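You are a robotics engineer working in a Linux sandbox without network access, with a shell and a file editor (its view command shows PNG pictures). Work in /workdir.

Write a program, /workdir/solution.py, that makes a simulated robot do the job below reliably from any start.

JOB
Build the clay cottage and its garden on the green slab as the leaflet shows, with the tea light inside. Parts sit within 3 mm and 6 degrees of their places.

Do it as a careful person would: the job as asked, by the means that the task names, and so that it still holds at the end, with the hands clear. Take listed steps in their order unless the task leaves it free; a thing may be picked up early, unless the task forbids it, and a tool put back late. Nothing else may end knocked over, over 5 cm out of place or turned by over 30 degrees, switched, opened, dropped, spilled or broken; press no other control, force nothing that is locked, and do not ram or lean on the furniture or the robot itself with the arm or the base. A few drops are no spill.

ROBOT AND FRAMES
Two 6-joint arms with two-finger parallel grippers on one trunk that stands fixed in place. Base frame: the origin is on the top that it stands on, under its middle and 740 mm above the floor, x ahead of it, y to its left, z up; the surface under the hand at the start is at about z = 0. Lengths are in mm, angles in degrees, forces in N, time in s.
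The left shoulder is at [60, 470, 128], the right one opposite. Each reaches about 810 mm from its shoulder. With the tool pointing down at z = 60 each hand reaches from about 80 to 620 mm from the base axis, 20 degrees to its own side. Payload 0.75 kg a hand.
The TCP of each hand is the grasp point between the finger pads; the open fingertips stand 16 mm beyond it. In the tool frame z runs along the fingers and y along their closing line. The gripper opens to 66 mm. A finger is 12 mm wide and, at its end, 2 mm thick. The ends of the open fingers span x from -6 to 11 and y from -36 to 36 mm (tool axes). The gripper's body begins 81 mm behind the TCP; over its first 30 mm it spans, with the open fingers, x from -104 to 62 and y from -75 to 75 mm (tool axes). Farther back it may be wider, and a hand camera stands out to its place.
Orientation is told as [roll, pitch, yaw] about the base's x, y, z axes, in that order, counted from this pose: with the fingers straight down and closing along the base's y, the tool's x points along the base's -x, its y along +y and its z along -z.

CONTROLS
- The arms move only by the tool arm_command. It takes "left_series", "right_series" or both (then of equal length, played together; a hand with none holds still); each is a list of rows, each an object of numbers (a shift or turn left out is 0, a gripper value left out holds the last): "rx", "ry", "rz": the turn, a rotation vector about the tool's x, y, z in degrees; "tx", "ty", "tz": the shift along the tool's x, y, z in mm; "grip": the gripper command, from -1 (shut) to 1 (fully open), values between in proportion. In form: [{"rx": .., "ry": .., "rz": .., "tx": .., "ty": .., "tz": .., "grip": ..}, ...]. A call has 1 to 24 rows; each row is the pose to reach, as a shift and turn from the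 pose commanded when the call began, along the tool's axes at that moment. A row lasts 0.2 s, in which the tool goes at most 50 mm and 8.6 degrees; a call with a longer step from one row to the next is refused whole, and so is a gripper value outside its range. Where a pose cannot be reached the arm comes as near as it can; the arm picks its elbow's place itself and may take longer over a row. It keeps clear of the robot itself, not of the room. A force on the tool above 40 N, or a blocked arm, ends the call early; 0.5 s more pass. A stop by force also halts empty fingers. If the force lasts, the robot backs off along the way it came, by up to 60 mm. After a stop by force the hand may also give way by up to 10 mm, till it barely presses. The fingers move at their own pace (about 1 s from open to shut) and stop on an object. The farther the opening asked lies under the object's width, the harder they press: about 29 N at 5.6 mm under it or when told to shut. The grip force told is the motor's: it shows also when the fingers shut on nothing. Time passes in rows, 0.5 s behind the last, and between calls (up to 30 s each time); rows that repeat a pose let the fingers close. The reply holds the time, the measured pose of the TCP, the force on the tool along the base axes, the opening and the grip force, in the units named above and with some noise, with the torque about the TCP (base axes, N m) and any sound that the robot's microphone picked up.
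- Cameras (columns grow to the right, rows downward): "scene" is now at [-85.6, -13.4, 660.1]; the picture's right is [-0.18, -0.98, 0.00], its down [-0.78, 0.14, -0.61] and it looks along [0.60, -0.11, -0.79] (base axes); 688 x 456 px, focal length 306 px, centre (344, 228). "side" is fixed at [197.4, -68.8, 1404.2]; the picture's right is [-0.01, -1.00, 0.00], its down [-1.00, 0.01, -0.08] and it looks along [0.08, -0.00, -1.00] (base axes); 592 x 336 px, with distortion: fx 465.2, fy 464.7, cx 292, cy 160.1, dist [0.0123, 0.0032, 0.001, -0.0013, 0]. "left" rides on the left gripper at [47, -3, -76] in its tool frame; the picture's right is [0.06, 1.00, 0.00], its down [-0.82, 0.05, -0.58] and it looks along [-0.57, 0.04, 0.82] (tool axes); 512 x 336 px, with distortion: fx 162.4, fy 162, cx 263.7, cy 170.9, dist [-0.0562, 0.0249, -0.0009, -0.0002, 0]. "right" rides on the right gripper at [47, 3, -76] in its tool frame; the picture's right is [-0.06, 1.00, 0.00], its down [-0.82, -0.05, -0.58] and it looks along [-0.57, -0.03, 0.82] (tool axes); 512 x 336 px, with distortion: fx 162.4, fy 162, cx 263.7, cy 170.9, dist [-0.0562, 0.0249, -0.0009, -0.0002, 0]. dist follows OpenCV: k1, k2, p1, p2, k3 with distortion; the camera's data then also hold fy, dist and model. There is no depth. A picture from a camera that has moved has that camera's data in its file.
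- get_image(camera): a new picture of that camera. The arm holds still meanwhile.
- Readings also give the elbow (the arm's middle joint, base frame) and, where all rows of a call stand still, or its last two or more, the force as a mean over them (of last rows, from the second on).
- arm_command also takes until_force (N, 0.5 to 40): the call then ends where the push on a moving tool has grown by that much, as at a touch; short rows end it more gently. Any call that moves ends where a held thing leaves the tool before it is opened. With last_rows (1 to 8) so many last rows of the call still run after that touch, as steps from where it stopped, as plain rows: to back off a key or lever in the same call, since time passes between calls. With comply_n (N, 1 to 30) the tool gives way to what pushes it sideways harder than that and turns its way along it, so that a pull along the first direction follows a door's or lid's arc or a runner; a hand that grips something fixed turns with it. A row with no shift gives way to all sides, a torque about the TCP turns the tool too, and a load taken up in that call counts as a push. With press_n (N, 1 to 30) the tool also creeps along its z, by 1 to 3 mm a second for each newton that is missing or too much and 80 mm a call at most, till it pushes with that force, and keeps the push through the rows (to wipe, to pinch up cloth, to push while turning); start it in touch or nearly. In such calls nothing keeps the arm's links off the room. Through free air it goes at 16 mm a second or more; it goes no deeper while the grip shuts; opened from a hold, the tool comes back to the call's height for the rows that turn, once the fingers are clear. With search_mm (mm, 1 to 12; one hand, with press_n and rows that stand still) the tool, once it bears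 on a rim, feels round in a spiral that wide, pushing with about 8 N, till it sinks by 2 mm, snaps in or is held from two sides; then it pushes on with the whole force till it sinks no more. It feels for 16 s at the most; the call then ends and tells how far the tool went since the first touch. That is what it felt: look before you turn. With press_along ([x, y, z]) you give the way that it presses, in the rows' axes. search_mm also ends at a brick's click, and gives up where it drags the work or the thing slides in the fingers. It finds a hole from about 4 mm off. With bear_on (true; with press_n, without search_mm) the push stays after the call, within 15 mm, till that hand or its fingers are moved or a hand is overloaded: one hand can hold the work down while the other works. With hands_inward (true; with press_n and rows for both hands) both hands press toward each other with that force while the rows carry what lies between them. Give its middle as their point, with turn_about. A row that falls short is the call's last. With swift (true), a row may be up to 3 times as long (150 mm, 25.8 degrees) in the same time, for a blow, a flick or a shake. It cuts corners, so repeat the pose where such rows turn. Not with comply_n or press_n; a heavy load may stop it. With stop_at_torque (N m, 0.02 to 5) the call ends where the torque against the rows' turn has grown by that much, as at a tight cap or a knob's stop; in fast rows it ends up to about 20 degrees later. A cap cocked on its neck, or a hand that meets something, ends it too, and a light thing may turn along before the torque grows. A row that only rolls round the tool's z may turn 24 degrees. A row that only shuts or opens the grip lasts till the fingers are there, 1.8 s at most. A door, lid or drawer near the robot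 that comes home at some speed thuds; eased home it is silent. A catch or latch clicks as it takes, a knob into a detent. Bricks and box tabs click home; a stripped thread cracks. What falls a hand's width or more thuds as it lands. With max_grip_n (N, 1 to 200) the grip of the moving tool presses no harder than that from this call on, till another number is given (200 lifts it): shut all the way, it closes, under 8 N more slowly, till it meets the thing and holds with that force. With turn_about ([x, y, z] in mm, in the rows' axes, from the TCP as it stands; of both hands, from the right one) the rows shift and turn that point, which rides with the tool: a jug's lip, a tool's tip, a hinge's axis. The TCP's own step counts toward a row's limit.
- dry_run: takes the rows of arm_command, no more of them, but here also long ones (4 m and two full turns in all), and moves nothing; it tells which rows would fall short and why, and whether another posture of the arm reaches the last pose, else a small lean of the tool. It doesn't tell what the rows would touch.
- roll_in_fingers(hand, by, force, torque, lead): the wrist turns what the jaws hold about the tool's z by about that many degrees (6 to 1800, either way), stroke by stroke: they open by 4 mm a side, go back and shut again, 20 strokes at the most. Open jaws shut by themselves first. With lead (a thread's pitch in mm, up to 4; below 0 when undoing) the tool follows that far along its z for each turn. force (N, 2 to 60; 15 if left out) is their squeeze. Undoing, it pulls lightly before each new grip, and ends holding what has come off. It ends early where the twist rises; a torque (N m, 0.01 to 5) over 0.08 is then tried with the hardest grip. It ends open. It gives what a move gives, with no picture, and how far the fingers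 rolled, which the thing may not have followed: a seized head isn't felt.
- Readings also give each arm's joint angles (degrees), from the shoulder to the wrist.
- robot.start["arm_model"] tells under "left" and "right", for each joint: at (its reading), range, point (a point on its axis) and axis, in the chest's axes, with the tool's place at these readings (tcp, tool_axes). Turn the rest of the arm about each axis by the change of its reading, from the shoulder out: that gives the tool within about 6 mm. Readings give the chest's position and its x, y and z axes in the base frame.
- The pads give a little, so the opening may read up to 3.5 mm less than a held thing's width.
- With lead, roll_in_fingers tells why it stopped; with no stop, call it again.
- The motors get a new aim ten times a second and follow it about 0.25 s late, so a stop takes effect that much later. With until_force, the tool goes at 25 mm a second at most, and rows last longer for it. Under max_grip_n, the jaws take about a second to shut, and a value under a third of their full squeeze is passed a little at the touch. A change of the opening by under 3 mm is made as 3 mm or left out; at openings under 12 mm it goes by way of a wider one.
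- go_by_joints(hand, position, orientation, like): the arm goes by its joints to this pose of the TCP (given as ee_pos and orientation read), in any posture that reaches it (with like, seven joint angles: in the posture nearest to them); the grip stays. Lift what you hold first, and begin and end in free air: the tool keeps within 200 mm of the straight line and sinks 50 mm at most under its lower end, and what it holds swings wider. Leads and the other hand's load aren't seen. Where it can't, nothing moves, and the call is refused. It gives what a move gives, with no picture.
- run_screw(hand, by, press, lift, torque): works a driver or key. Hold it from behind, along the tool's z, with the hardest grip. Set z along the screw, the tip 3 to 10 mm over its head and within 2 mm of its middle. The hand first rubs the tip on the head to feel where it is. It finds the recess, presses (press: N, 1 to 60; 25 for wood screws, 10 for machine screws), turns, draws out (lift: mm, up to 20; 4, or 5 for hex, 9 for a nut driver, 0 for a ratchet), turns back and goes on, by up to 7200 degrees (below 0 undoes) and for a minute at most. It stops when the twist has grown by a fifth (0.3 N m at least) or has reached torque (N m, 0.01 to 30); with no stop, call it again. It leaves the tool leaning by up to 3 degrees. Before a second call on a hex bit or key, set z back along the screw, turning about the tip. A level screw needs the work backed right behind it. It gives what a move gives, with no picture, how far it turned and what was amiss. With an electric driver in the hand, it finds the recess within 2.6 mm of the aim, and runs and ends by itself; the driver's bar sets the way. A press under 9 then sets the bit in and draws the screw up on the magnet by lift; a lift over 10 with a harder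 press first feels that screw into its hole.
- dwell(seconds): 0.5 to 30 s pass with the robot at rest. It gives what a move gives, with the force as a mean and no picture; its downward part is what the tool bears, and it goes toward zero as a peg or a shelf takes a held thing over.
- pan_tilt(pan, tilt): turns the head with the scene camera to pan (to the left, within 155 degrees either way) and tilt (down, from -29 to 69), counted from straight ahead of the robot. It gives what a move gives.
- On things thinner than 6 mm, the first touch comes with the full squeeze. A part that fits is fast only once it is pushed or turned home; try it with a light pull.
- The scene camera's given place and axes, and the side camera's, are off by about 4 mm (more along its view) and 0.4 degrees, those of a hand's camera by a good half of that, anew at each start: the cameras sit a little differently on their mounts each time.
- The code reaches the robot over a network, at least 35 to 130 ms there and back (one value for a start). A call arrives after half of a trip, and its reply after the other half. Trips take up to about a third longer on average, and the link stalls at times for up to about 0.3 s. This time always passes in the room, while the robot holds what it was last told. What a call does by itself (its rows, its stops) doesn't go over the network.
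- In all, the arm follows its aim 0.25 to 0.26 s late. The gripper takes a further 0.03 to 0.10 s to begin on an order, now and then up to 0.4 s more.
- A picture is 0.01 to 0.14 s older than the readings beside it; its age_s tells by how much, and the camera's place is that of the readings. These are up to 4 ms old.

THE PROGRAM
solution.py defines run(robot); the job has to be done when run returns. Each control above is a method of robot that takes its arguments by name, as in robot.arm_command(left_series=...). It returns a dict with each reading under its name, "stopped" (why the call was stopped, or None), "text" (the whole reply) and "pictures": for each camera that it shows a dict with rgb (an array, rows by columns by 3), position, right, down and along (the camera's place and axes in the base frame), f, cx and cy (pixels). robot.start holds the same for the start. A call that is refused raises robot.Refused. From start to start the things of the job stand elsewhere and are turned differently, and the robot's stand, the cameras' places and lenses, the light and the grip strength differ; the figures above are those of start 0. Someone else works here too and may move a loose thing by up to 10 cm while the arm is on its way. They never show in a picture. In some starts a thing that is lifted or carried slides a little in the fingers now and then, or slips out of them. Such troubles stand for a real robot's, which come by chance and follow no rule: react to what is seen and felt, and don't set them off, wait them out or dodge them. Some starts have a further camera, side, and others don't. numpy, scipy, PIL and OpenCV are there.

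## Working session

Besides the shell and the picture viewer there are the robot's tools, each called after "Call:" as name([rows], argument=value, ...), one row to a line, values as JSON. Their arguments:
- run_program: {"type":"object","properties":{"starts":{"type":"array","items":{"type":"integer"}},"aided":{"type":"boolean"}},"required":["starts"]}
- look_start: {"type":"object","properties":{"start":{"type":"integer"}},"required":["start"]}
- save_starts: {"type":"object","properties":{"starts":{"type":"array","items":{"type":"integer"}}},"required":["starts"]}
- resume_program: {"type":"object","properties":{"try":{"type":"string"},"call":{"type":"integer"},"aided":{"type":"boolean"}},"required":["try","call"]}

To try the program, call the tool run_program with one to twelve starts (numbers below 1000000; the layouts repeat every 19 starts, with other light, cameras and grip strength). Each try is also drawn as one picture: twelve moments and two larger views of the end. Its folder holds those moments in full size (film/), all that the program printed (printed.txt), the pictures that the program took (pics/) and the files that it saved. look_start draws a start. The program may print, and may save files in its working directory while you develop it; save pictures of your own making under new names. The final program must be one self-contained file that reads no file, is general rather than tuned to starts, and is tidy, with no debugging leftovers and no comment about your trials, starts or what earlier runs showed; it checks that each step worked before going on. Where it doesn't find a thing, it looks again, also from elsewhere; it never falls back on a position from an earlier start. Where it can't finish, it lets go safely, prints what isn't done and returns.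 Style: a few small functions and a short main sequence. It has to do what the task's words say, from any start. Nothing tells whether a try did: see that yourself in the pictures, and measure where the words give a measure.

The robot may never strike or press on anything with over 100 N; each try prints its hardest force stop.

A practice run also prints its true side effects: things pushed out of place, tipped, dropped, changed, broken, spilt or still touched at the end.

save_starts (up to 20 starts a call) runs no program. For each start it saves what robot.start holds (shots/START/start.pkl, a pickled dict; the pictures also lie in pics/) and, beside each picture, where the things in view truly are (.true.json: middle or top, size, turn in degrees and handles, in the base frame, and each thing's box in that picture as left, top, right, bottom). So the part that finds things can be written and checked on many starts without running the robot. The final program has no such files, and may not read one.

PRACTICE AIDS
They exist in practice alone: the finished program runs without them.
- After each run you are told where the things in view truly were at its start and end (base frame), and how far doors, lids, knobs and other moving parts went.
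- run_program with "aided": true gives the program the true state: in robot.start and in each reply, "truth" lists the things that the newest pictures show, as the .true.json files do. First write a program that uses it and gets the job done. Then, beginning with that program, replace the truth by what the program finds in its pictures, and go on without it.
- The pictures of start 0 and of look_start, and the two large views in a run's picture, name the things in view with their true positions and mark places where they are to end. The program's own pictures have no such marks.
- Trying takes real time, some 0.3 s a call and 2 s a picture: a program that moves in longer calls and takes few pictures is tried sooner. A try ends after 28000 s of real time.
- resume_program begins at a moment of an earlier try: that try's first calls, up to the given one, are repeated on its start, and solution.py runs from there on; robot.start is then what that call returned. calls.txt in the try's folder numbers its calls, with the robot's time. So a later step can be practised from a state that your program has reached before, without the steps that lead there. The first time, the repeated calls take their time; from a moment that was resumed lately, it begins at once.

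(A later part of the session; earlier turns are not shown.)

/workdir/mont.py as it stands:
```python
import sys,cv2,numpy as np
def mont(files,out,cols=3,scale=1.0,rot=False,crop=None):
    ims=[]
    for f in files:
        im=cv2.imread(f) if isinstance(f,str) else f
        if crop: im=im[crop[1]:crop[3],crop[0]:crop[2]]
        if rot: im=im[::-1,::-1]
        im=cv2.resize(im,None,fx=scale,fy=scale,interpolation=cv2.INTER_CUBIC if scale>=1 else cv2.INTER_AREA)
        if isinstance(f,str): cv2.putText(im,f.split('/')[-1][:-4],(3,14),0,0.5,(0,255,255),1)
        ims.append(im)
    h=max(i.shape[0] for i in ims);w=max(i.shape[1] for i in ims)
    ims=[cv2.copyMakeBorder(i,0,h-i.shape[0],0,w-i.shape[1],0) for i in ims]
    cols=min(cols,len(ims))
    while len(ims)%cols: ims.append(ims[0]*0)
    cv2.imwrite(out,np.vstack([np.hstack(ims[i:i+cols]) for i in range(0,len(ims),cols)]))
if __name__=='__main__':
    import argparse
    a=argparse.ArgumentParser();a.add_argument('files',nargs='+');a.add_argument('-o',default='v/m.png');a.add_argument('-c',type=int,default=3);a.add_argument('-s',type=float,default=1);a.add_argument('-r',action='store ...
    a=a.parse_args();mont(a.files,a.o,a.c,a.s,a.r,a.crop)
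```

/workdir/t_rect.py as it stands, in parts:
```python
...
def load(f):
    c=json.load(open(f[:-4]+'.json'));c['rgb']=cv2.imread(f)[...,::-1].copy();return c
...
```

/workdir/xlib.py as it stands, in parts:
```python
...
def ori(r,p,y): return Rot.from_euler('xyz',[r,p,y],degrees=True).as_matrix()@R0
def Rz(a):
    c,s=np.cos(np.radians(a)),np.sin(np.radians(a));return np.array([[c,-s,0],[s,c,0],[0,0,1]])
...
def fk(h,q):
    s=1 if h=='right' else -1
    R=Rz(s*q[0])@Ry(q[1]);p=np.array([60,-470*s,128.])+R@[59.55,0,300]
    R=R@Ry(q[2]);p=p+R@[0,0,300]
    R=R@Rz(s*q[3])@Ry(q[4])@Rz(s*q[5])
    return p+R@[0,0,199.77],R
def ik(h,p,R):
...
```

Call:
run_program(starts=[1,2], aided=true)

```text
start 1: the program ran to its end; ended at 117 s after 142 calls; force stops 0; side effects: none; picture: runs/006_start1/film.png
truly, at the start (base frame, mm): green clay garden slab middle [361.0, 0.0, 19.0], turned -90.0 degrees; battery tea light middle [111.0, -113.0, 17.0], turned 173.0 degrees; cottage back wall middle [476.0, 230.0, 46.0], turned -90.0 degrees; cottage doorway wall middle [421.0, 230.0, 46.0], turned -90.0 degrees; blue clay door middle [256.0, 230.0, 42.0], turned -90.0 degrees; cottage gable wall middle [366.0, 230.0, 57.0], turned -90.0 degrees; cottage gable wall middle [311.0, 230.0, 57.0], turned -90.0 degrees; red clay roof middle [456.0, -210.0, 41.0], turned -90.0 degrees; square clay chimney middle [498.0, -341.0, 25.0], turned 131.0 degrees; clay tree trunk middle [446.0, -385.0, 44.0], turned -90.0 degrees; clay tree crown middle [341.0, -200.0, 30.0], turned -90.0 degrees; white clay fence middle [381.0, -355.0, 36.0], turned -90.0 degrees; red clay toadstool middle [231.0, -189.0, 27.0], turned 133.0 degrees; red clay toadstool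 middle [183.0, -382.0, 18.0], turned 33.0 degrees; red clay toadstool middle [194.0, -287.0, 18.0], turned 105.0 degrees; cottage ware board middle [371.0, 0.0, 5.0], turned -90.0 degrees
truly, at the end (base frame, mm): green clay garden slab middle [361.0, 0.0, 19.0], turned -90.0 degrees; battery tea light middle [111.0, -113.0, 17.0], turned 173.0 degrees; cottage back wall middle [476.0, 230.0, 46.0], turned -90.0 degrees; cottage doorway wall middle [421.0, 230.0, 46.0], turned -90.0 degrees; blue clay door middle [256.0, 230.0, 42.0], turned -90.0 degrees; cottage gable wall middle [366.0, 230.0, 57.0], turned -90.0 degrees; cottage gable wall middle [311.0, 230.0, 57.0], turned -90.0 degrees; red clay roof middle [456.0, -210.0, 41.0], turned -90.0 degrees; square clay chimney middle [498.0, -341.0, 25.0], turned 131.0 degrees; clay tree trunk middle [446.0, -385.0, 44.0], turned -90.0 degrees; clay tree crown middle [341.0, -200.0, 30.0], turned -90.0 degrees; white clay fence middle [381.0, -355.0, 36.0], turned -90.0 degrees; red clay toadstool middle [231.0, -189.0, 27.0], turned 133.0 degrees; red clay toadstool middle [183.0, -382.0, 18.0], turned 33.0 degrees; red clay toadstool middle [194.0, -287.0, 18.0], turned 105.0 degrees; cottage ware board middle [371.0, 0.0, 5.0], turned -90.0 degrees
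left cmd [370. 110. 170.] err [ 0.4 -1.  -5.9] [-0.3, -14.0, -49.7] [3.4, -5.4, 0.2] 65.9 2.2
right cmd [ 300. -200.  170.] err [ 0.5  0.9 -1.7] [0.1, -9.8, 49.9] [3.0, 3.7, 0.9] 65.9 4.4
grip 66 65.5 0.2 79.0
grip 66 65.9 0.1 91.1
left cmd [280.   83.1 214.4] err [-1.9  3.7 -0.5] [-0.3, -67.0, -89.7] [-1.8, 2.4, -0.5] 65.5 98.6
left cmd [280.    7.  163.1] err [-0.7  1.5  0.5] [1.6, -79.8, -91.4] [-2.4, 2.7, 1.6] 65.5 100.1
left cmd [280.   83.1 214.4] err [ 1.7 -2.7 -3.3] [-0.1, -67.0, -90.1] [3.8, -2.8, -0.8] 65.5 101.6
left cmd [280.   83.1 214.4] err [ 1.5 -2.3 -3.5] [0.0, -66.9, -90.1] [2.6, -2.0, -1.7] 65.5 104.7
left cmd [280.   83.1 214.4] err [ 1.3 -1.8 -3.4] [0.0, -66.9, -90.1] [2.9, -2.2, -1.7] 65.5 107.8
left cmd [280.    7.  163.1] err [10.1  7.2  3.8] [3.7, -80.1, -92.3] [-2.1, 9.5, 3.6] 65.5 109.3
left cmd [280.   83.1 214.4] err [ 1.6 -2.4 -3.8] [0.3, -66.9, -90.3] [2.2, -3.2, -1.5] 65.5 110.8
left cmd [280.   83.1 214.4] err [ 1.3 -2.  -4. ] [0.0, -66.8, -90.1] [1.9, -1.3, -1.5] 65.5 114.0
left cmd [280.   83.1 214.4] err [ 1.2 -1.9 -3.7] [0.1, -66.8, -90.1] [2.4, -2.3, -1.1] 65.5 117.1
1798071273.3028111 184.45835137367249

start 2: the program ran to its end; ended at 128 s after 142 calls; force stops 0; side effects: none; picture: runs/006_start2/film.png
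truly, at the start (base frame, mm): green clay garden slab middle [361.0, 0.0, 19.0], turned -90.0 degrees; battery tea light middle [195.0, -28.0, 23.0], turned 31.0 degrees; cottage back wall middle [476.0, 230.0, 46.0], turned -90.0 degrees; cottage doorway wall middle [421.0, 230.0, 46.0], turned -90.0 degrees; blue clay door middle [256.0, 230.0, 42.0], turned -90.0 degrees; cottage gable wall middle [366.0, 230.0, 57.0], turned -90.0 degrees; cottage gable wall middle [311.0, 230.0, 57.0], turned -90.0 degrees; red clay roof middle [456.0, -210.0, 41.0], turned -90.0 degrees; square clay chimney middle [512.0, -384.0, 25.0], turned 18.0 degrees; clay tree trunk middle [446.0, -385.0, 44.0], turned -90.0 degrees; clay tree crown middle [341.0, -200.0, 30.0], turned -90.0 degrees; white clay fence middle [381.0, -355.0, 36.0], turned -90.0 degrees; red clay toadstool middle [249.0, -127.0, 27.0], turned -9.0 degrees; red clay toadstool middle [188.0, -256.0, 18.0], turned -130.0 degrees; red clay toadstool middle [228.0, -206.0, 26.0], turned 136.0 degrees; slab rack middle [371.0, 230.0, 18.0], turned -90.0 degrees
truly, at the end (base frame, mm): green clay garden slab middle [361.0, 0.0, 19.0], turned -90.0 degrees; battery tea light middle [195.0, -28.0, 23.0], turned 31.0 degrees; cottage back wall middle [476.0, 230.0, 46.0], turned -90.0 degrees; cottage doorway wall middle [421.0, 230.0, 46.0], turned -90.0 degrees; blue clay door middle [256.0, 230.0, 42.0], turned -90.0 degrees; cottage gable wall middle [366.0, 230.0, 57.0], turned -90.0 degrees; cottage gable wall middle [311.0, 230.0, 57.0], turned -90.0 degrees; red clay roof middle [456.0, -210.0, 41.0], turned -90.0 degrees; square clay chimney middle [512.0, -384.0, 25.0], turned 18.0 degrees; clay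 tree trunk middle [446.0, -385.0, 44.0], turned -90.0 degrees; clay tree crown middle [341.0, -200.0, 30.0], turned -90.0 degrees; white clay fence middle [381.0, -355.0, 36.0], turned -90.0 degrees; red clay toadstool middle [249.0, -127.0, 27.0], turned -9.0 degrees; red clay toadstool middle [188.0, -256.0, 18.0], turned -130.0 degrees; red clay toadstool middle [228.0, -206.0, 26.0], turned 136.0 degrees; cottage ware board middle [371.0, 0.0, 5.0], turned -90.0 degrees
left cmd [370. 110. 170.] err [-1.9 -1.2  4. ] [-0.1, -15.5, -50.0] [0.5, -0.4, 2.3] 65.9 2.2
right cmd [ 300. -200.  170.] err [ 1.3  0.5 -3.1] [0.2, -9.4, 49.8] [2.5, 3.6, 0.7] 65.9 4.5
grip 66 65.5 0.1 86.7
grip 66 65.9 0.1 99.3
left cmd [280.   83.1 214.4] err [-5.   2.3 -1.2] [0.2, -66.9, -90.4] [-2.1, 3.0, -0.4] 65.5 107.1
left cmd [280.    7.  163.1] err [-2.3  3.4 -0.8] [0.3, -79.6, -90.0] [-0.9, 3.0, 0.7] 65.5 108.7
left cmd [280.   83.1 214.4] err [ 0.4 -0.6 -4.6] [-0.6, -67.0, -89.5] [2.7, -2.5, -1.0] 65.5 110.3
left cmd [280.   83.1 214.4] err [ 0.  -0.1 -4.5] [-0.4, -66.9, -89.6] [3.0, -1.1, -1.0] 65.5 113.7
left cmd [280.   83.1 214.4] err [-0.1  0.2 -4.6] [-0.3, -66.9, -89.6] [2.5, -1.3, -0.3] 65.5 117.1
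left cmd [280.    7.  163.1] err [ 0.9  5.4 -2.1] [0.2, -79.6, -90.2] [-1.4, 2.6, 1.4] 65.5 118.8
left cmd [280.   83.1 214.4] err [ 0.9 -0.6 -1.9] [-0.5, -67.0, -89.8] [3.7, -2.5, -0.4] 65.5 120.4
left cmd [280.   83.1 214.4] err [ 0.7 -0.2 -2.1] [-0.4, -67.0, -89.9] [2.7, -2.1, -0.1] 65.5 123.8
left cmd [280.   83.1 214.4] err [ 0.7  0.3 -1.9] [-0.3, -66.9, -89.9] [1.5, -2.2, -0.6] 65.5 127.4
1798071273.8216162 189.58869123458862
```

```bash
cd /workdir; cat > plot.py <<'EOF'
import cv2,numpy as np
COL=[(200,0,0),(0,0,220),(0,150,0),(0,130,220),(160,0,160),(120,120,0),(0,0,0)]
def plot(series,title='',w=330,h=250,line=True):
    im=np.full((h,w,3),255,np.uint8);X=np.concatenate([s[0] for s in series]);Y=np.concatenate([s[1] for s in series])
    x0,x1,y0,y1=X.min(),X.max()+1e-9,Y.min(),Y.max()+1e-9
    f=lambda x,y:(int(35+(x-x0)/(x1-x0)*(w-45)),int(h-15-(y-y0)/(y1-y0)*(h-30)))
    st=10**np.floor(np.log10((y1-y0)/2.5));st*=2 if (y1-y0)/st>12 else 1
    for y in np.arange(np.ceil(y0/st)*st,y1,st):
        cv2.line(im,f(x0,y),f(x1,y),(220,220,220));cv2.putText(im,'%.3g'%round(y,6),(0,f(x0,y)[1]+3),0,.33,(0,0,0))
    cv2.putText(im,'%.3g'%x0,(30,h-2),0,.33,(0,0,0));cv2.putText(im,'%.3g'%x1,(w-35,h-2),0,.33,(0,0,0));cv2.putText(im,title,(60,11),0,.4,(0,0,0))
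    for i,s in enumerate(series):
        p=[f(a,b) for a,b in zip(s[0],s[1])];c=COL[i%7]
        for a in p: cv2.circle(im,a,2,c,-1)
        if (s[2] if len(s)>2 else line): cv2.polylines(im,[np.array(p)],False,c)
    return im
EOF
cat > t5.py <<'EOF'
from xlib import *
from plot import plot
from mont import mont
ims=[]
for r in ('006_start1','006_start2'):
    L=[e for e in pickle.load(open(f'runs/{r}/log.pkl','rb')) if e['kind']=='q']
    for h in ('left','right'):
        C=np.array([e['q'][h] for e in L]);Q=np.array([np.delete(e['o'][h+'_joint angles'],2) for e in L]);Q2=np.array([ik(h,e['o'][h+'_ee_pos'],ori(*e['o'][h+'_orientation'])) for e in L])
        d=np.array([fk(h,q)[0]-e['o'][h+'_ee_pos'] for q,e in zip(Q,L)])
        print(r,h,(Q-Q2).mean(0).round(3).tolist(),(Q-Q2).std(0).round(3).tolist(),d.mean(0),d.std(0))
        st=np.array([e['tag']!='rand' for e in L]);D=np.r_[[Q[0]*0],np.diff(Q,axis=0)]
        for j in range(6): ims.append(plot([(np.arange(len(C))[st],(C-Q)[st,j]),(60+8*np.tanh(D[~st,j]/D[~st,j].std())*1.5,(C-Q)[~st,j],False)],f'{r} {h} j{j+1}'))
mont(ims,'v/a.png',6)
EOF
python3 t5.py; F=$(ls runs/006_start2/pics/*_left.png | tail -n +2); python3 mont.py $(echo "$F" | sed -n '1p;3p;4p;5p;6p;7p;8p;10p;11p;12p;14p;15p') -c 4 -s 1 -r -o v/b.png
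```

```text
006_start1 left [-0.006, 0.015, -0.017, 0.001, 0.045, -0.05] [0.03, 0.042, 0.064, 0.047, 0.052, 0.051] [-0.   0.1 -0.1] [0.2 0.2 0.3]
006_start1 right [-0.004, 0.014, -0.005, 0.005, 0.026, -0.05] [0.036, 0.039, 0.047, 0.042, 0.049, 0.057] [-0.  -0.  -0.1] [0.2 0.2 0.3]
006_start2 left [0.003, 0.023, -0.019, 0.007, 0.049, -0.057] [0.032, 0.042, 0.058, 0.038, 0.057, 0.047] [-0.1  0.  -0.1] [0.2 0.2 0.3]
006_start2 right [-0.003, 0.017, -0.008, -0.004, 0.049, -0.031] [0.046, 0.042, 0.049, 0.046, 0.047, 0.06] [-0.1 -0.1 -0.1] [0.2 0.2 0.3]
```

View /workdir/v/a.png

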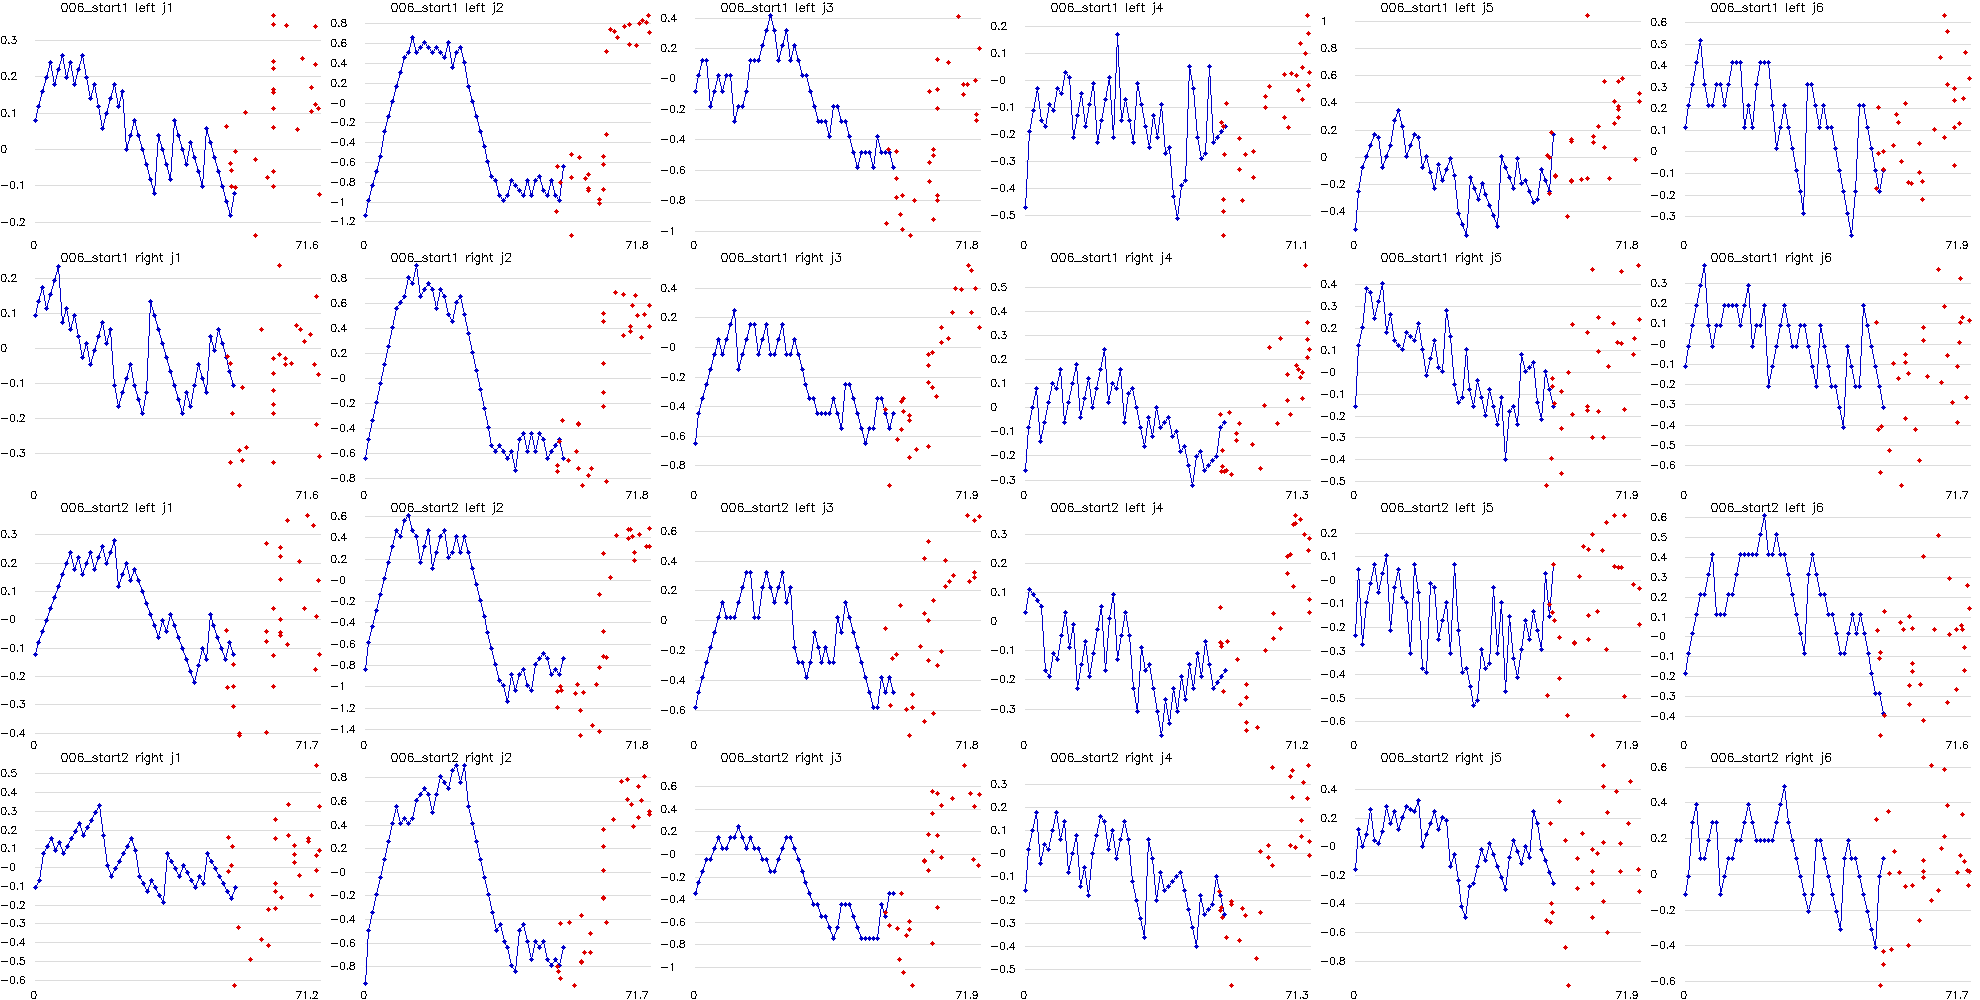

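View /workdir/v/b.png

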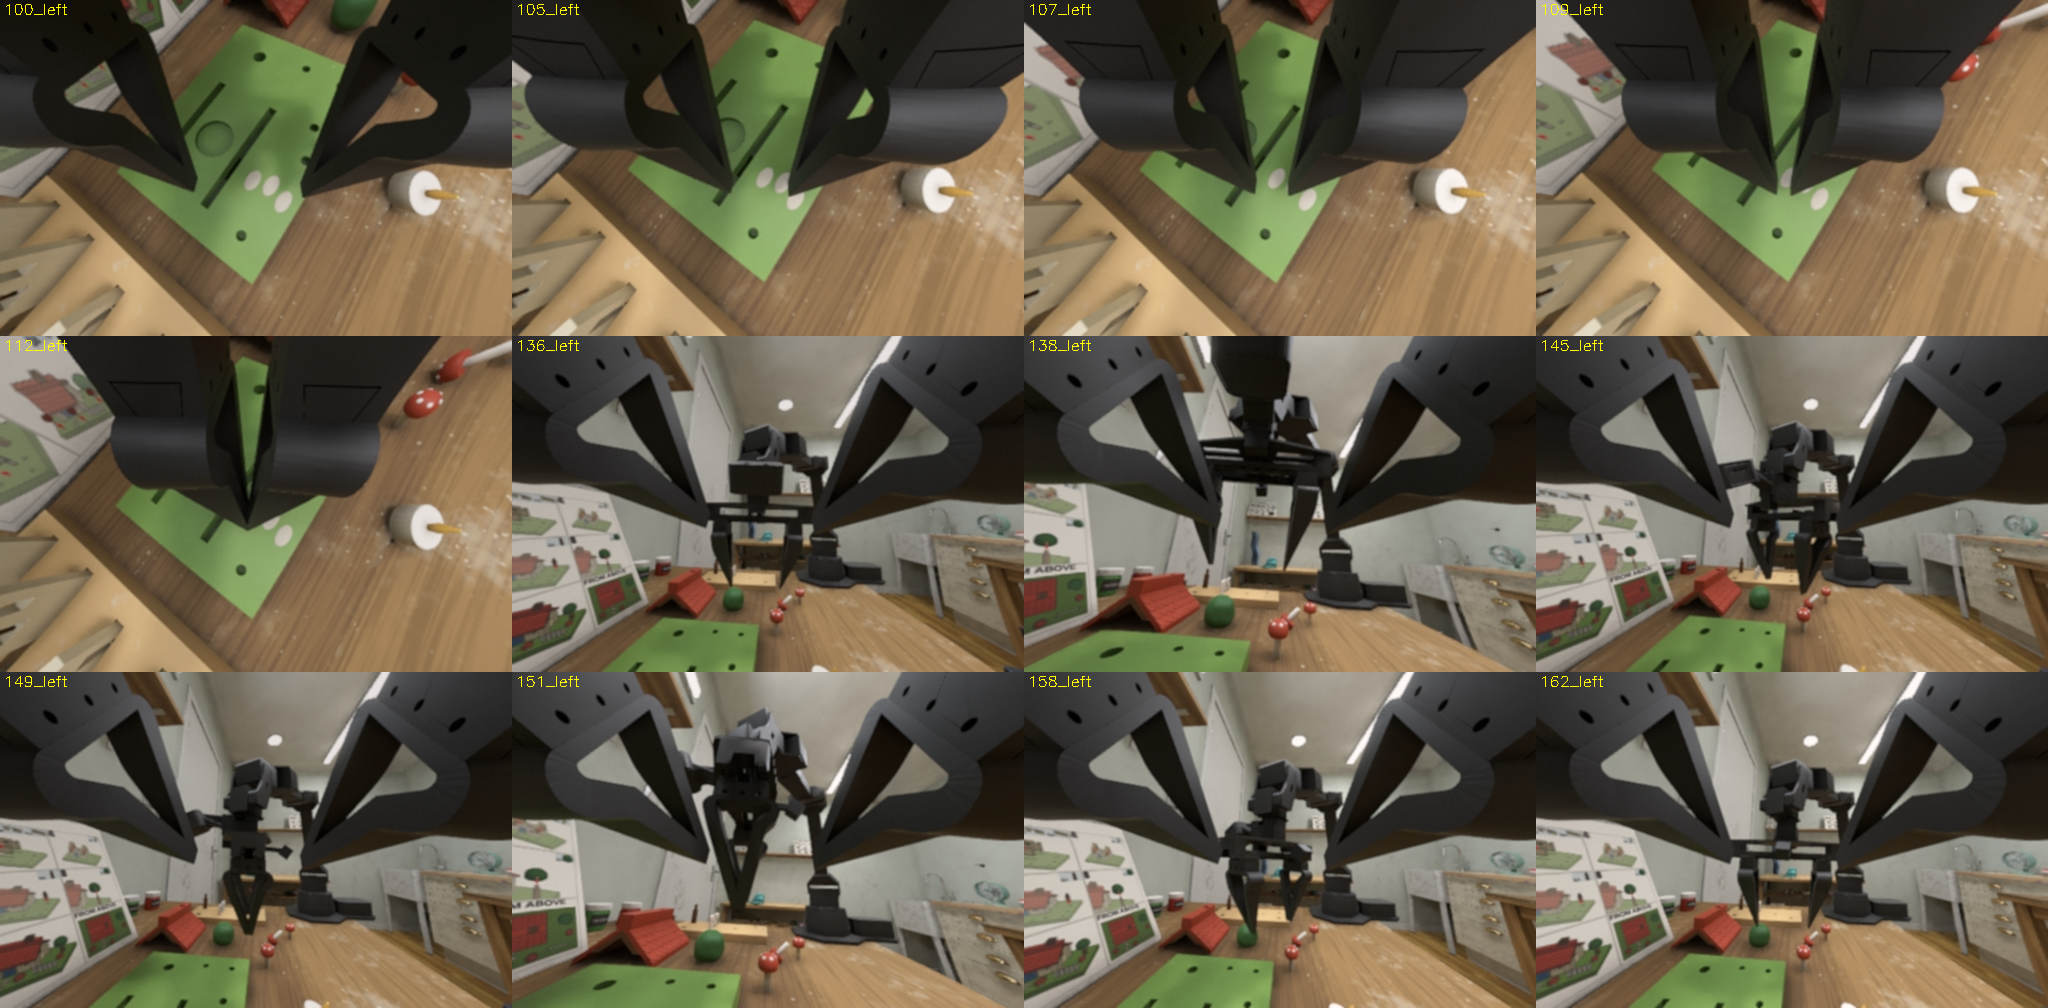

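```bash
cd /workdir; cat > t5.py <<'EOF'
from xlib import *
np.set_printoptions(precision=2)
for r,h in (('006_start1','right'),):
    L=[e for e in pickle.load(open(f'runs/{r}/log.pkl','rb')) if e['kind']=='q']
    pq=0
    for e in L[:62]:
        o=e['o'];q=ik(h,o[h+'_ee_pos'],ori(*o[h+'_orientation']));p,R=fk(h,e['q'][h]);B=Rz(q[0]*(1 if h=='right' else -1))
        print(e['tag'][0],' '.join('%5.2f'%x for x in q-pq),'|',' '.join('%5.2f'%x for x in e['q'][h]-q),'|',' '.join('%4.1f'%x for x in B.T@(p-o[h+'_ee_pos'])),'|',' '.join('%4.1f'%x for x in B.T@o[h+'_contact_force']));pq=q
EOF
python3 t5.py
```

```text
i 47.52 -6.41 106.52 -0.60 66.42 -3.34 |  0.07 -0.74 -0.57 -0.26 -0.18 -0.07 |  2.2 -0.4  8.3 | -0.2  0.6 -1.8
s  0.02 -0.03 -0.11 -0.09 -0.16  0.06 |  0.09 -0.55 -0.36 -0.09  0.06 -0.03 |  0.7  0.3  5.7 |  1.5  0.7 -0.9
s -0.00 -0.04  0.02  0.01 -0.08 -0.01 |  0.14 -0.36 -0.28 -0.02  0.22  0.07 |  0.1  0.8  3.8 |  0.6  0.2 -1.0
s  0.09 -0.04  0.06  0.01 -0.12 -0.01 |  0.08 -0.17 -0.24  0.05  0.42  0.18 | -0.6  0.7  2.2 |  2.2 -0.6  0.0
s -0.03  0.04 -0.06  0.30  0.14 -0.05 |  0.15 -0.06 -0.08 -0.17  0.36  0.33 | -0.9  0.4  0.6 |  1.2 -0.1  0.8
s  0.04 -0.03  0.05 -0.02  0.17  0.04 |  0.15  0.12 -0.04 -0.07  0.27  0.39 | -0.6  0.7 -0.8 |  0.1 -0.1  0.1
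s  0.01 -0.01  0.05 -0.02 -0.03  0.51 |  0.18  0.28  0.01  0.04  0.38 -0.02 | -1.0  1.3 -2.2 |  1.7 -0.7  1.8
s  0.19  0.01  0.09  0.05  0.10  0.16 |  0.03  0.42  0.02  0.07  0.36 -0.08 | -0.9  0.4 -3.1 |  2.2 -0.3  1.8
s  0.01  0.01  0.02 -0.04  0.27  0.12 |  0.06  0.56  0.10  0.19  0.17 -0.10 | -0.5  1.0 -4.3 |  0.3 -0.1  1.2
s  0.02  0.03  0.05  0.10  0.03 -0.02 |  0.08  0.68  0.15  0.17  0.22  0.03 | -0.8  1.1 -5.4 |  0.4  0.4  1.0
s -0.02  0.14  0.03  0.40  0.15 -0.08 |  0.14  0.69  0.22 -0.15  0.15  0.21 | -0.9  0.4 -5.8 |  1.0 -0.8  2.1
s  0.13  0.06  0.39 -0.05  0.05  0.14 |  0.05  0.78 -0.07 -0.02  0.18  0.16 |  0.4  0.3 -4.7 | -0.1 -0.3  1.5
s  0.10  0.12  0.10 -0.04  0.08  0.11 | -0.01  0.81 -0.07  0.10  0.18  0.15 |  0.4  0.2 -4.9 | -0.3  0.2  0.5
s  0.06  0.07 -0.03 -0.04  0.16  0.17 | -0.03  0.89  0.06  0.23  0.10  0.08 |  0.1  0.5 -6.1 |  0.0  0.0  0.7
s  0.06  0.34  0.04  0.34  0.03  0.22 | -0.05  0.70  0.13 -0.03  0.15 -0.04 | -0.5 -0.4 -5.2 |  0.4 -0.6  1.0
s -0.01  0.14  0.13 -0.01 -0.07 -0.01 | -0.01  0.71  0.10  0.05  0.30  0.07 | -0.9  0.1 -5.2 | -0.3  0.3  1.4
s -0.00  0.08  0.23 -0.01  0.09 -0.00 |  0.04  0.78 -0.04  0.14  0.29  0.17 | -0.3  0.7 -4.9 |  1.1  0.2  1.3
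s  0.09  0.22  0.03  0.21  0.26  0.40 | -0.01  0.71  0.04  0.01  0.11 -0.13 | -0.0 -0.0 -4.7 | -0.4 -0.9  0.9
s  0.06  0.24  0.08 -0.00  0.08 -0.04 | -0.04  0.62  0.06  0.10  0.11  0.01 | -0.2  0.1 -4.3 |  0.8 -1.0  1.8
s -0.00  0.03  0.18 -0.01 -0.01 -0.00 |  0.01  0.74 -0.03  0.18  0.20  0.11 | -0.1  0.6 -4.6 |  0.5 -0.1  1.0
s  0.11  0.22  0.08  0.08  0.10  0.08 | -0.07  0.67 -0.01  0.18  0.18  0.12 | -0.1  0.2 -4.2 |  1.6 -0.1  2.1
s  0.14  0.28  0.05  0.20  0.26  0.56 | -0.17  0.54  0.04  0.06 -0.00 -0.33 |  0.2 -0.9 -3.6 | -0.6  0.2  0.4
s -0.01  0.24 -0.00 -0.00  0.06 -0.01 | -0.12  0.45  0.14  0.14  0.01 -0.23 | -0.4 -0.3 -3.6 | -1.6 -0.2 -0.3
s -0.00 -0.00  0.37  0.11 -0.26 -0.05 | -0.08  0.61 -0.13  0.11  0.36 -0.08 | -0.3 -0.1 -3.2 |  1.7 -0.7  2.2
s -0.01  0.01  0.07 -0.01  0.32  0.00 | -0.03  0.75 -0.10  0.20  0.11  0.02 |  0.5  0.5 -4.1 | -1.0 -0.1  0.3
s  0.12  0.31  0.02  0.29  0.17  0.11 | -0.11  0.59 -0.02 -0.01  0.03  0.01 |  0.3 -0.7 -3.5 | -1.4  0.7  0.2
s -0.02  0.06 -0.04 -0.19  0.08 -0.14 | -0.13  0.38 -0.08  0.10 -0.13  0.05 |  1.0 -0.5 -1.8 | -1.1 -0.0 -0.1
s -0.02 -0.02  0.01 -0.10 -0.09  0.02 | -0.16  0.25 -0.19  0.13 -0.12 -0.07 |  1.5 -0.6 -0.4 |  0.9  0.2  1.6
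s -0.03  0.00  0.00  0.01 -0.31 -0.03 | -0.17  0.09 -0.29  0.04  0.10 -0.14 |  1.1 -0.9  1.0 |  1.5 -0.4 -0.6
s -0.32  0.05 -0.03  0.04  0.08 -0.33 |  0.11 -0.11 -0.36 -0.09 -0.06  0.10 |  1.9  0.4  2.7 | -0.9  1.0 -0.8
s  0.01 -0.09 -0.12  0.00  0.01  0.00 |  0.06 -0.17 -0.35 -0.17 -0.14 -0.01 |  2.0 -0.2  3.1 | -1.2  0.7 -2.2
s -0.02  0.05 -0.04 -0.19 -0.21 -0.05 |  0.04 -0.37 -0.41 -0.06 -0.01 -0.06 |  1.7  0.1  4.6 |  1.5 -0.4 -1.2
s  0.01 -0.04 -0.01  0.00 -0.06  0.01 | -0.00 -0.49 -0.50 -0.14 -0.04 -0.17 |  2.2 -0.5  5.8 | -0.4  0.3 -2.7
s  0.05 -0.03 -0.09 -0.21  0.02  0.03 | -0.09 -0.60 -0.51 -0.01 -0.14 -0.29 |  2.5 -0.6  6.7 |  0.9  0.4 -2.2
s -0.02 -0.29 -0.07 -0.02 -0.24 -0.40 | -0.11 -0.46 -0.54 -0.07  0.03  0.01 |  2.1 -0.9  5.9 |  1.4 -1.1 -1.4
s -0.04  0.01 -0.30 -0.08  0.09 -0.10 | -0.11 -0.62 -0.34 -0.07 -0.14  0.02 |  1.6 -0.9  5.9 |  0.4 -1.2 -2.0
s -0.00 -0.11 -0.00 -0.10  0.01  0.04 | -0.15 -0.66 -0.44 -0.04 -0.23 -0.12 |  2.4 -1.1  6.8 |  0.6 -0.2 -3.2
s -0.02 -0.25 -0.04 -0.09 -0.22  0.02 | -0.17 -0.56 -0.50 -0.04 -0.10 -0.24 |  2.2 -1.2  6.4 |  1.0 -0.3 -1.7
s -0.13 -0.07 -0.36  0.03  0.13 -0.14 | -0.09 -0.64 -0.24 -0.15 -0.31 -0.20 |  1.7 -1.0  5.6 |  1.0  0.9 -2.0
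s  0.00 -0.37 -0.05 -0.08 -0.28  0.04 | -0.13 -0.42 -0.29 -0.15 -0.10 -0.34 |  1.3 -1.3  4.4 |  2.4  0.0 -1.0
s -0.07 -0.08  0.00 -0.11 -0.03  0.08 | -0.10 -0.49 -0.39 -0.12 -0.16 -0.51 |  1.9 -1.0  5.5 |  2.2  1.2 -1.2
s -0.14 -0.03 -0.07  0.02 -0.00 -0.64 | -0.00 -0.61 -0.42 -0.22 -0.23  0.02 |  2.2 -0.7  6.5 | -0.2  0.6 -2.2
s -0.03 -0.36  0.02  0.04 -0.36 -0.04 | -0.02 -0.40 -0.54 -0.34  0.05 -0.04 |  1.9 -1.2  5.7 |  3.1  0.6 -0.5
s  0.05 -0.02 -0.02 -0.31 -0.07  0.08 | -0.11 -0.53 -0.62 -0.11  0.04 -0.22 |  2.2 -1.0  7.0 |  0.5 -0.1 -1.8
s -0.21 -0.26 -0.21  0.05 -0.03 -0.12 |  0.06 -0.42 -0.52 -0.24 -0.01 -0.20 |  1.9 -0.4  5.7 |  1.8 -0.2 -1.2
s  0.05 -0.07  0.03  0.00 -0.16 -0.44 | -0.03 -0.50 -0.65 -0.32  0.07  0.14 |  2.1 -1.2  6.9 |  1.1 -0.1 -2.8
s -0.10  0.02 -0.38 -0.10  0.16  0.03 |  0.03 -0.66 -0.37 -0.31 -0.16  0.00 |  1.5 -0.8  6.6 |  1.5 -0.4 -2.3
s  0.01 -0.18 -0.05 -0.18 -0.08 -0.01 | -0.02 -0.63 -0.42 -0.21 -0.16 -0.08 |  1.7 -0.8  6.7 |  0.5  0.9 -1.8
s  0.00 -0.25 -0.15 -0.16 -0.20 -0.02 | -0.06 -0.53 -0.36 -0.13 -0.04 -0.16 |  1.1 -0.8  5.6 |  2.1 -0.0 -1.0
s -0.02 -0.16  0.01 -0.09 -0.06  0.02 | -0.08 -0.52 -0.48 -0.12 -0.06 -0.28 |  1.7 -0.9  6.3 |  1.0 -0.5 -1.7
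s -0.01 -0.02 -0.18 -0.09 -0.01  0.03 | -0.10 -0.65 -0.40 -0.11 -0.13 -0.41 |  1.4 -1.0  6.7 | -0.1 -0.3 -2.0
r  0.46  0.72  1.34  1.23  0.71  1.11 |  0.10  0.64  0.53 -0.03 -0.16  0.42 | -1.4  0.5 -7.0 |  1.6  0.1  2.0
r  0.62  2.07 -0.67 -1.10 -0.04  0.25 |  0.04  0.51 -0.42 -0.25 -0.20 -0.21 |  3.0 -0.5 -0.8 | -3.7 -0.3 -2.0
r -1.64 -1.06 -0.67  0.26  0.03 -0.53 | -0.06 -0.53 -0.40  0.00 -0.16 -0.11 |  1.8 -0.4  5.8 |  0.8  0.0 -2.8
r  1.56  1.07  0.52  1.65 -0.06  1.18 | -0.30  0.67  0.42  0.36 -0.21 -0.49 | -0.8 -0.8 -6.5 |  0.3 -0.2  1.3
r  0.02 -0.36 -0.08 -1.53  0.31 -0.47 | -0.08 -0.68 -0.24 -0.30 -0.33 -0.17 |  1.7 -1.5  5.9 |  0.1 -0.6 -1.9
r -0.72 -0.87  0.39  0.92  0.00  0.02 | -0.28 -0.35  0.07  0.19  0.32 -0.03 | -1.7 -1.2  1.7 |  3.3  1.4 -0.2
r -0.02  0.01  0.77  0.87 -1.00  1.29 | -0.09 -0.22  0.43  0.23 -0.10  0.07 | -1.8  0.2 -1.0 |  3.6  0.8  1.3
r  0.89  0.94  0.15 -1.31  2.21  0.72 | -0.01  0.48 -0.34 -0.19  0.30 -0.12 |  0.9 -0.7 -1.2 | -3.2 -0.5 -0.7
r  0.25  1.07 -0.10 -0.98 -0.68 -1.17 | -0.05  0.37 -0.13 -0.07 -0.43 -0.52 |  2.3 -0.5 -1.4 | -3.8  0.6 -1.0
r -1.26 -0.58  0.04  1.51 -1.23 -1.62 | -0.28 -0.71 -0.09  0.25 -0.33 -0.48 |  1.1 -1.0  5.2 |  1.2 -0.8 -1.0
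r  0.14 -2.87  1.21 -0.68  0.73  0.02 | -0.00 -0.66  0.27 -0.22  0.39 -0.01 | -3.1 -0.7  2.2 |  4.2 -0.0 -0.6
```

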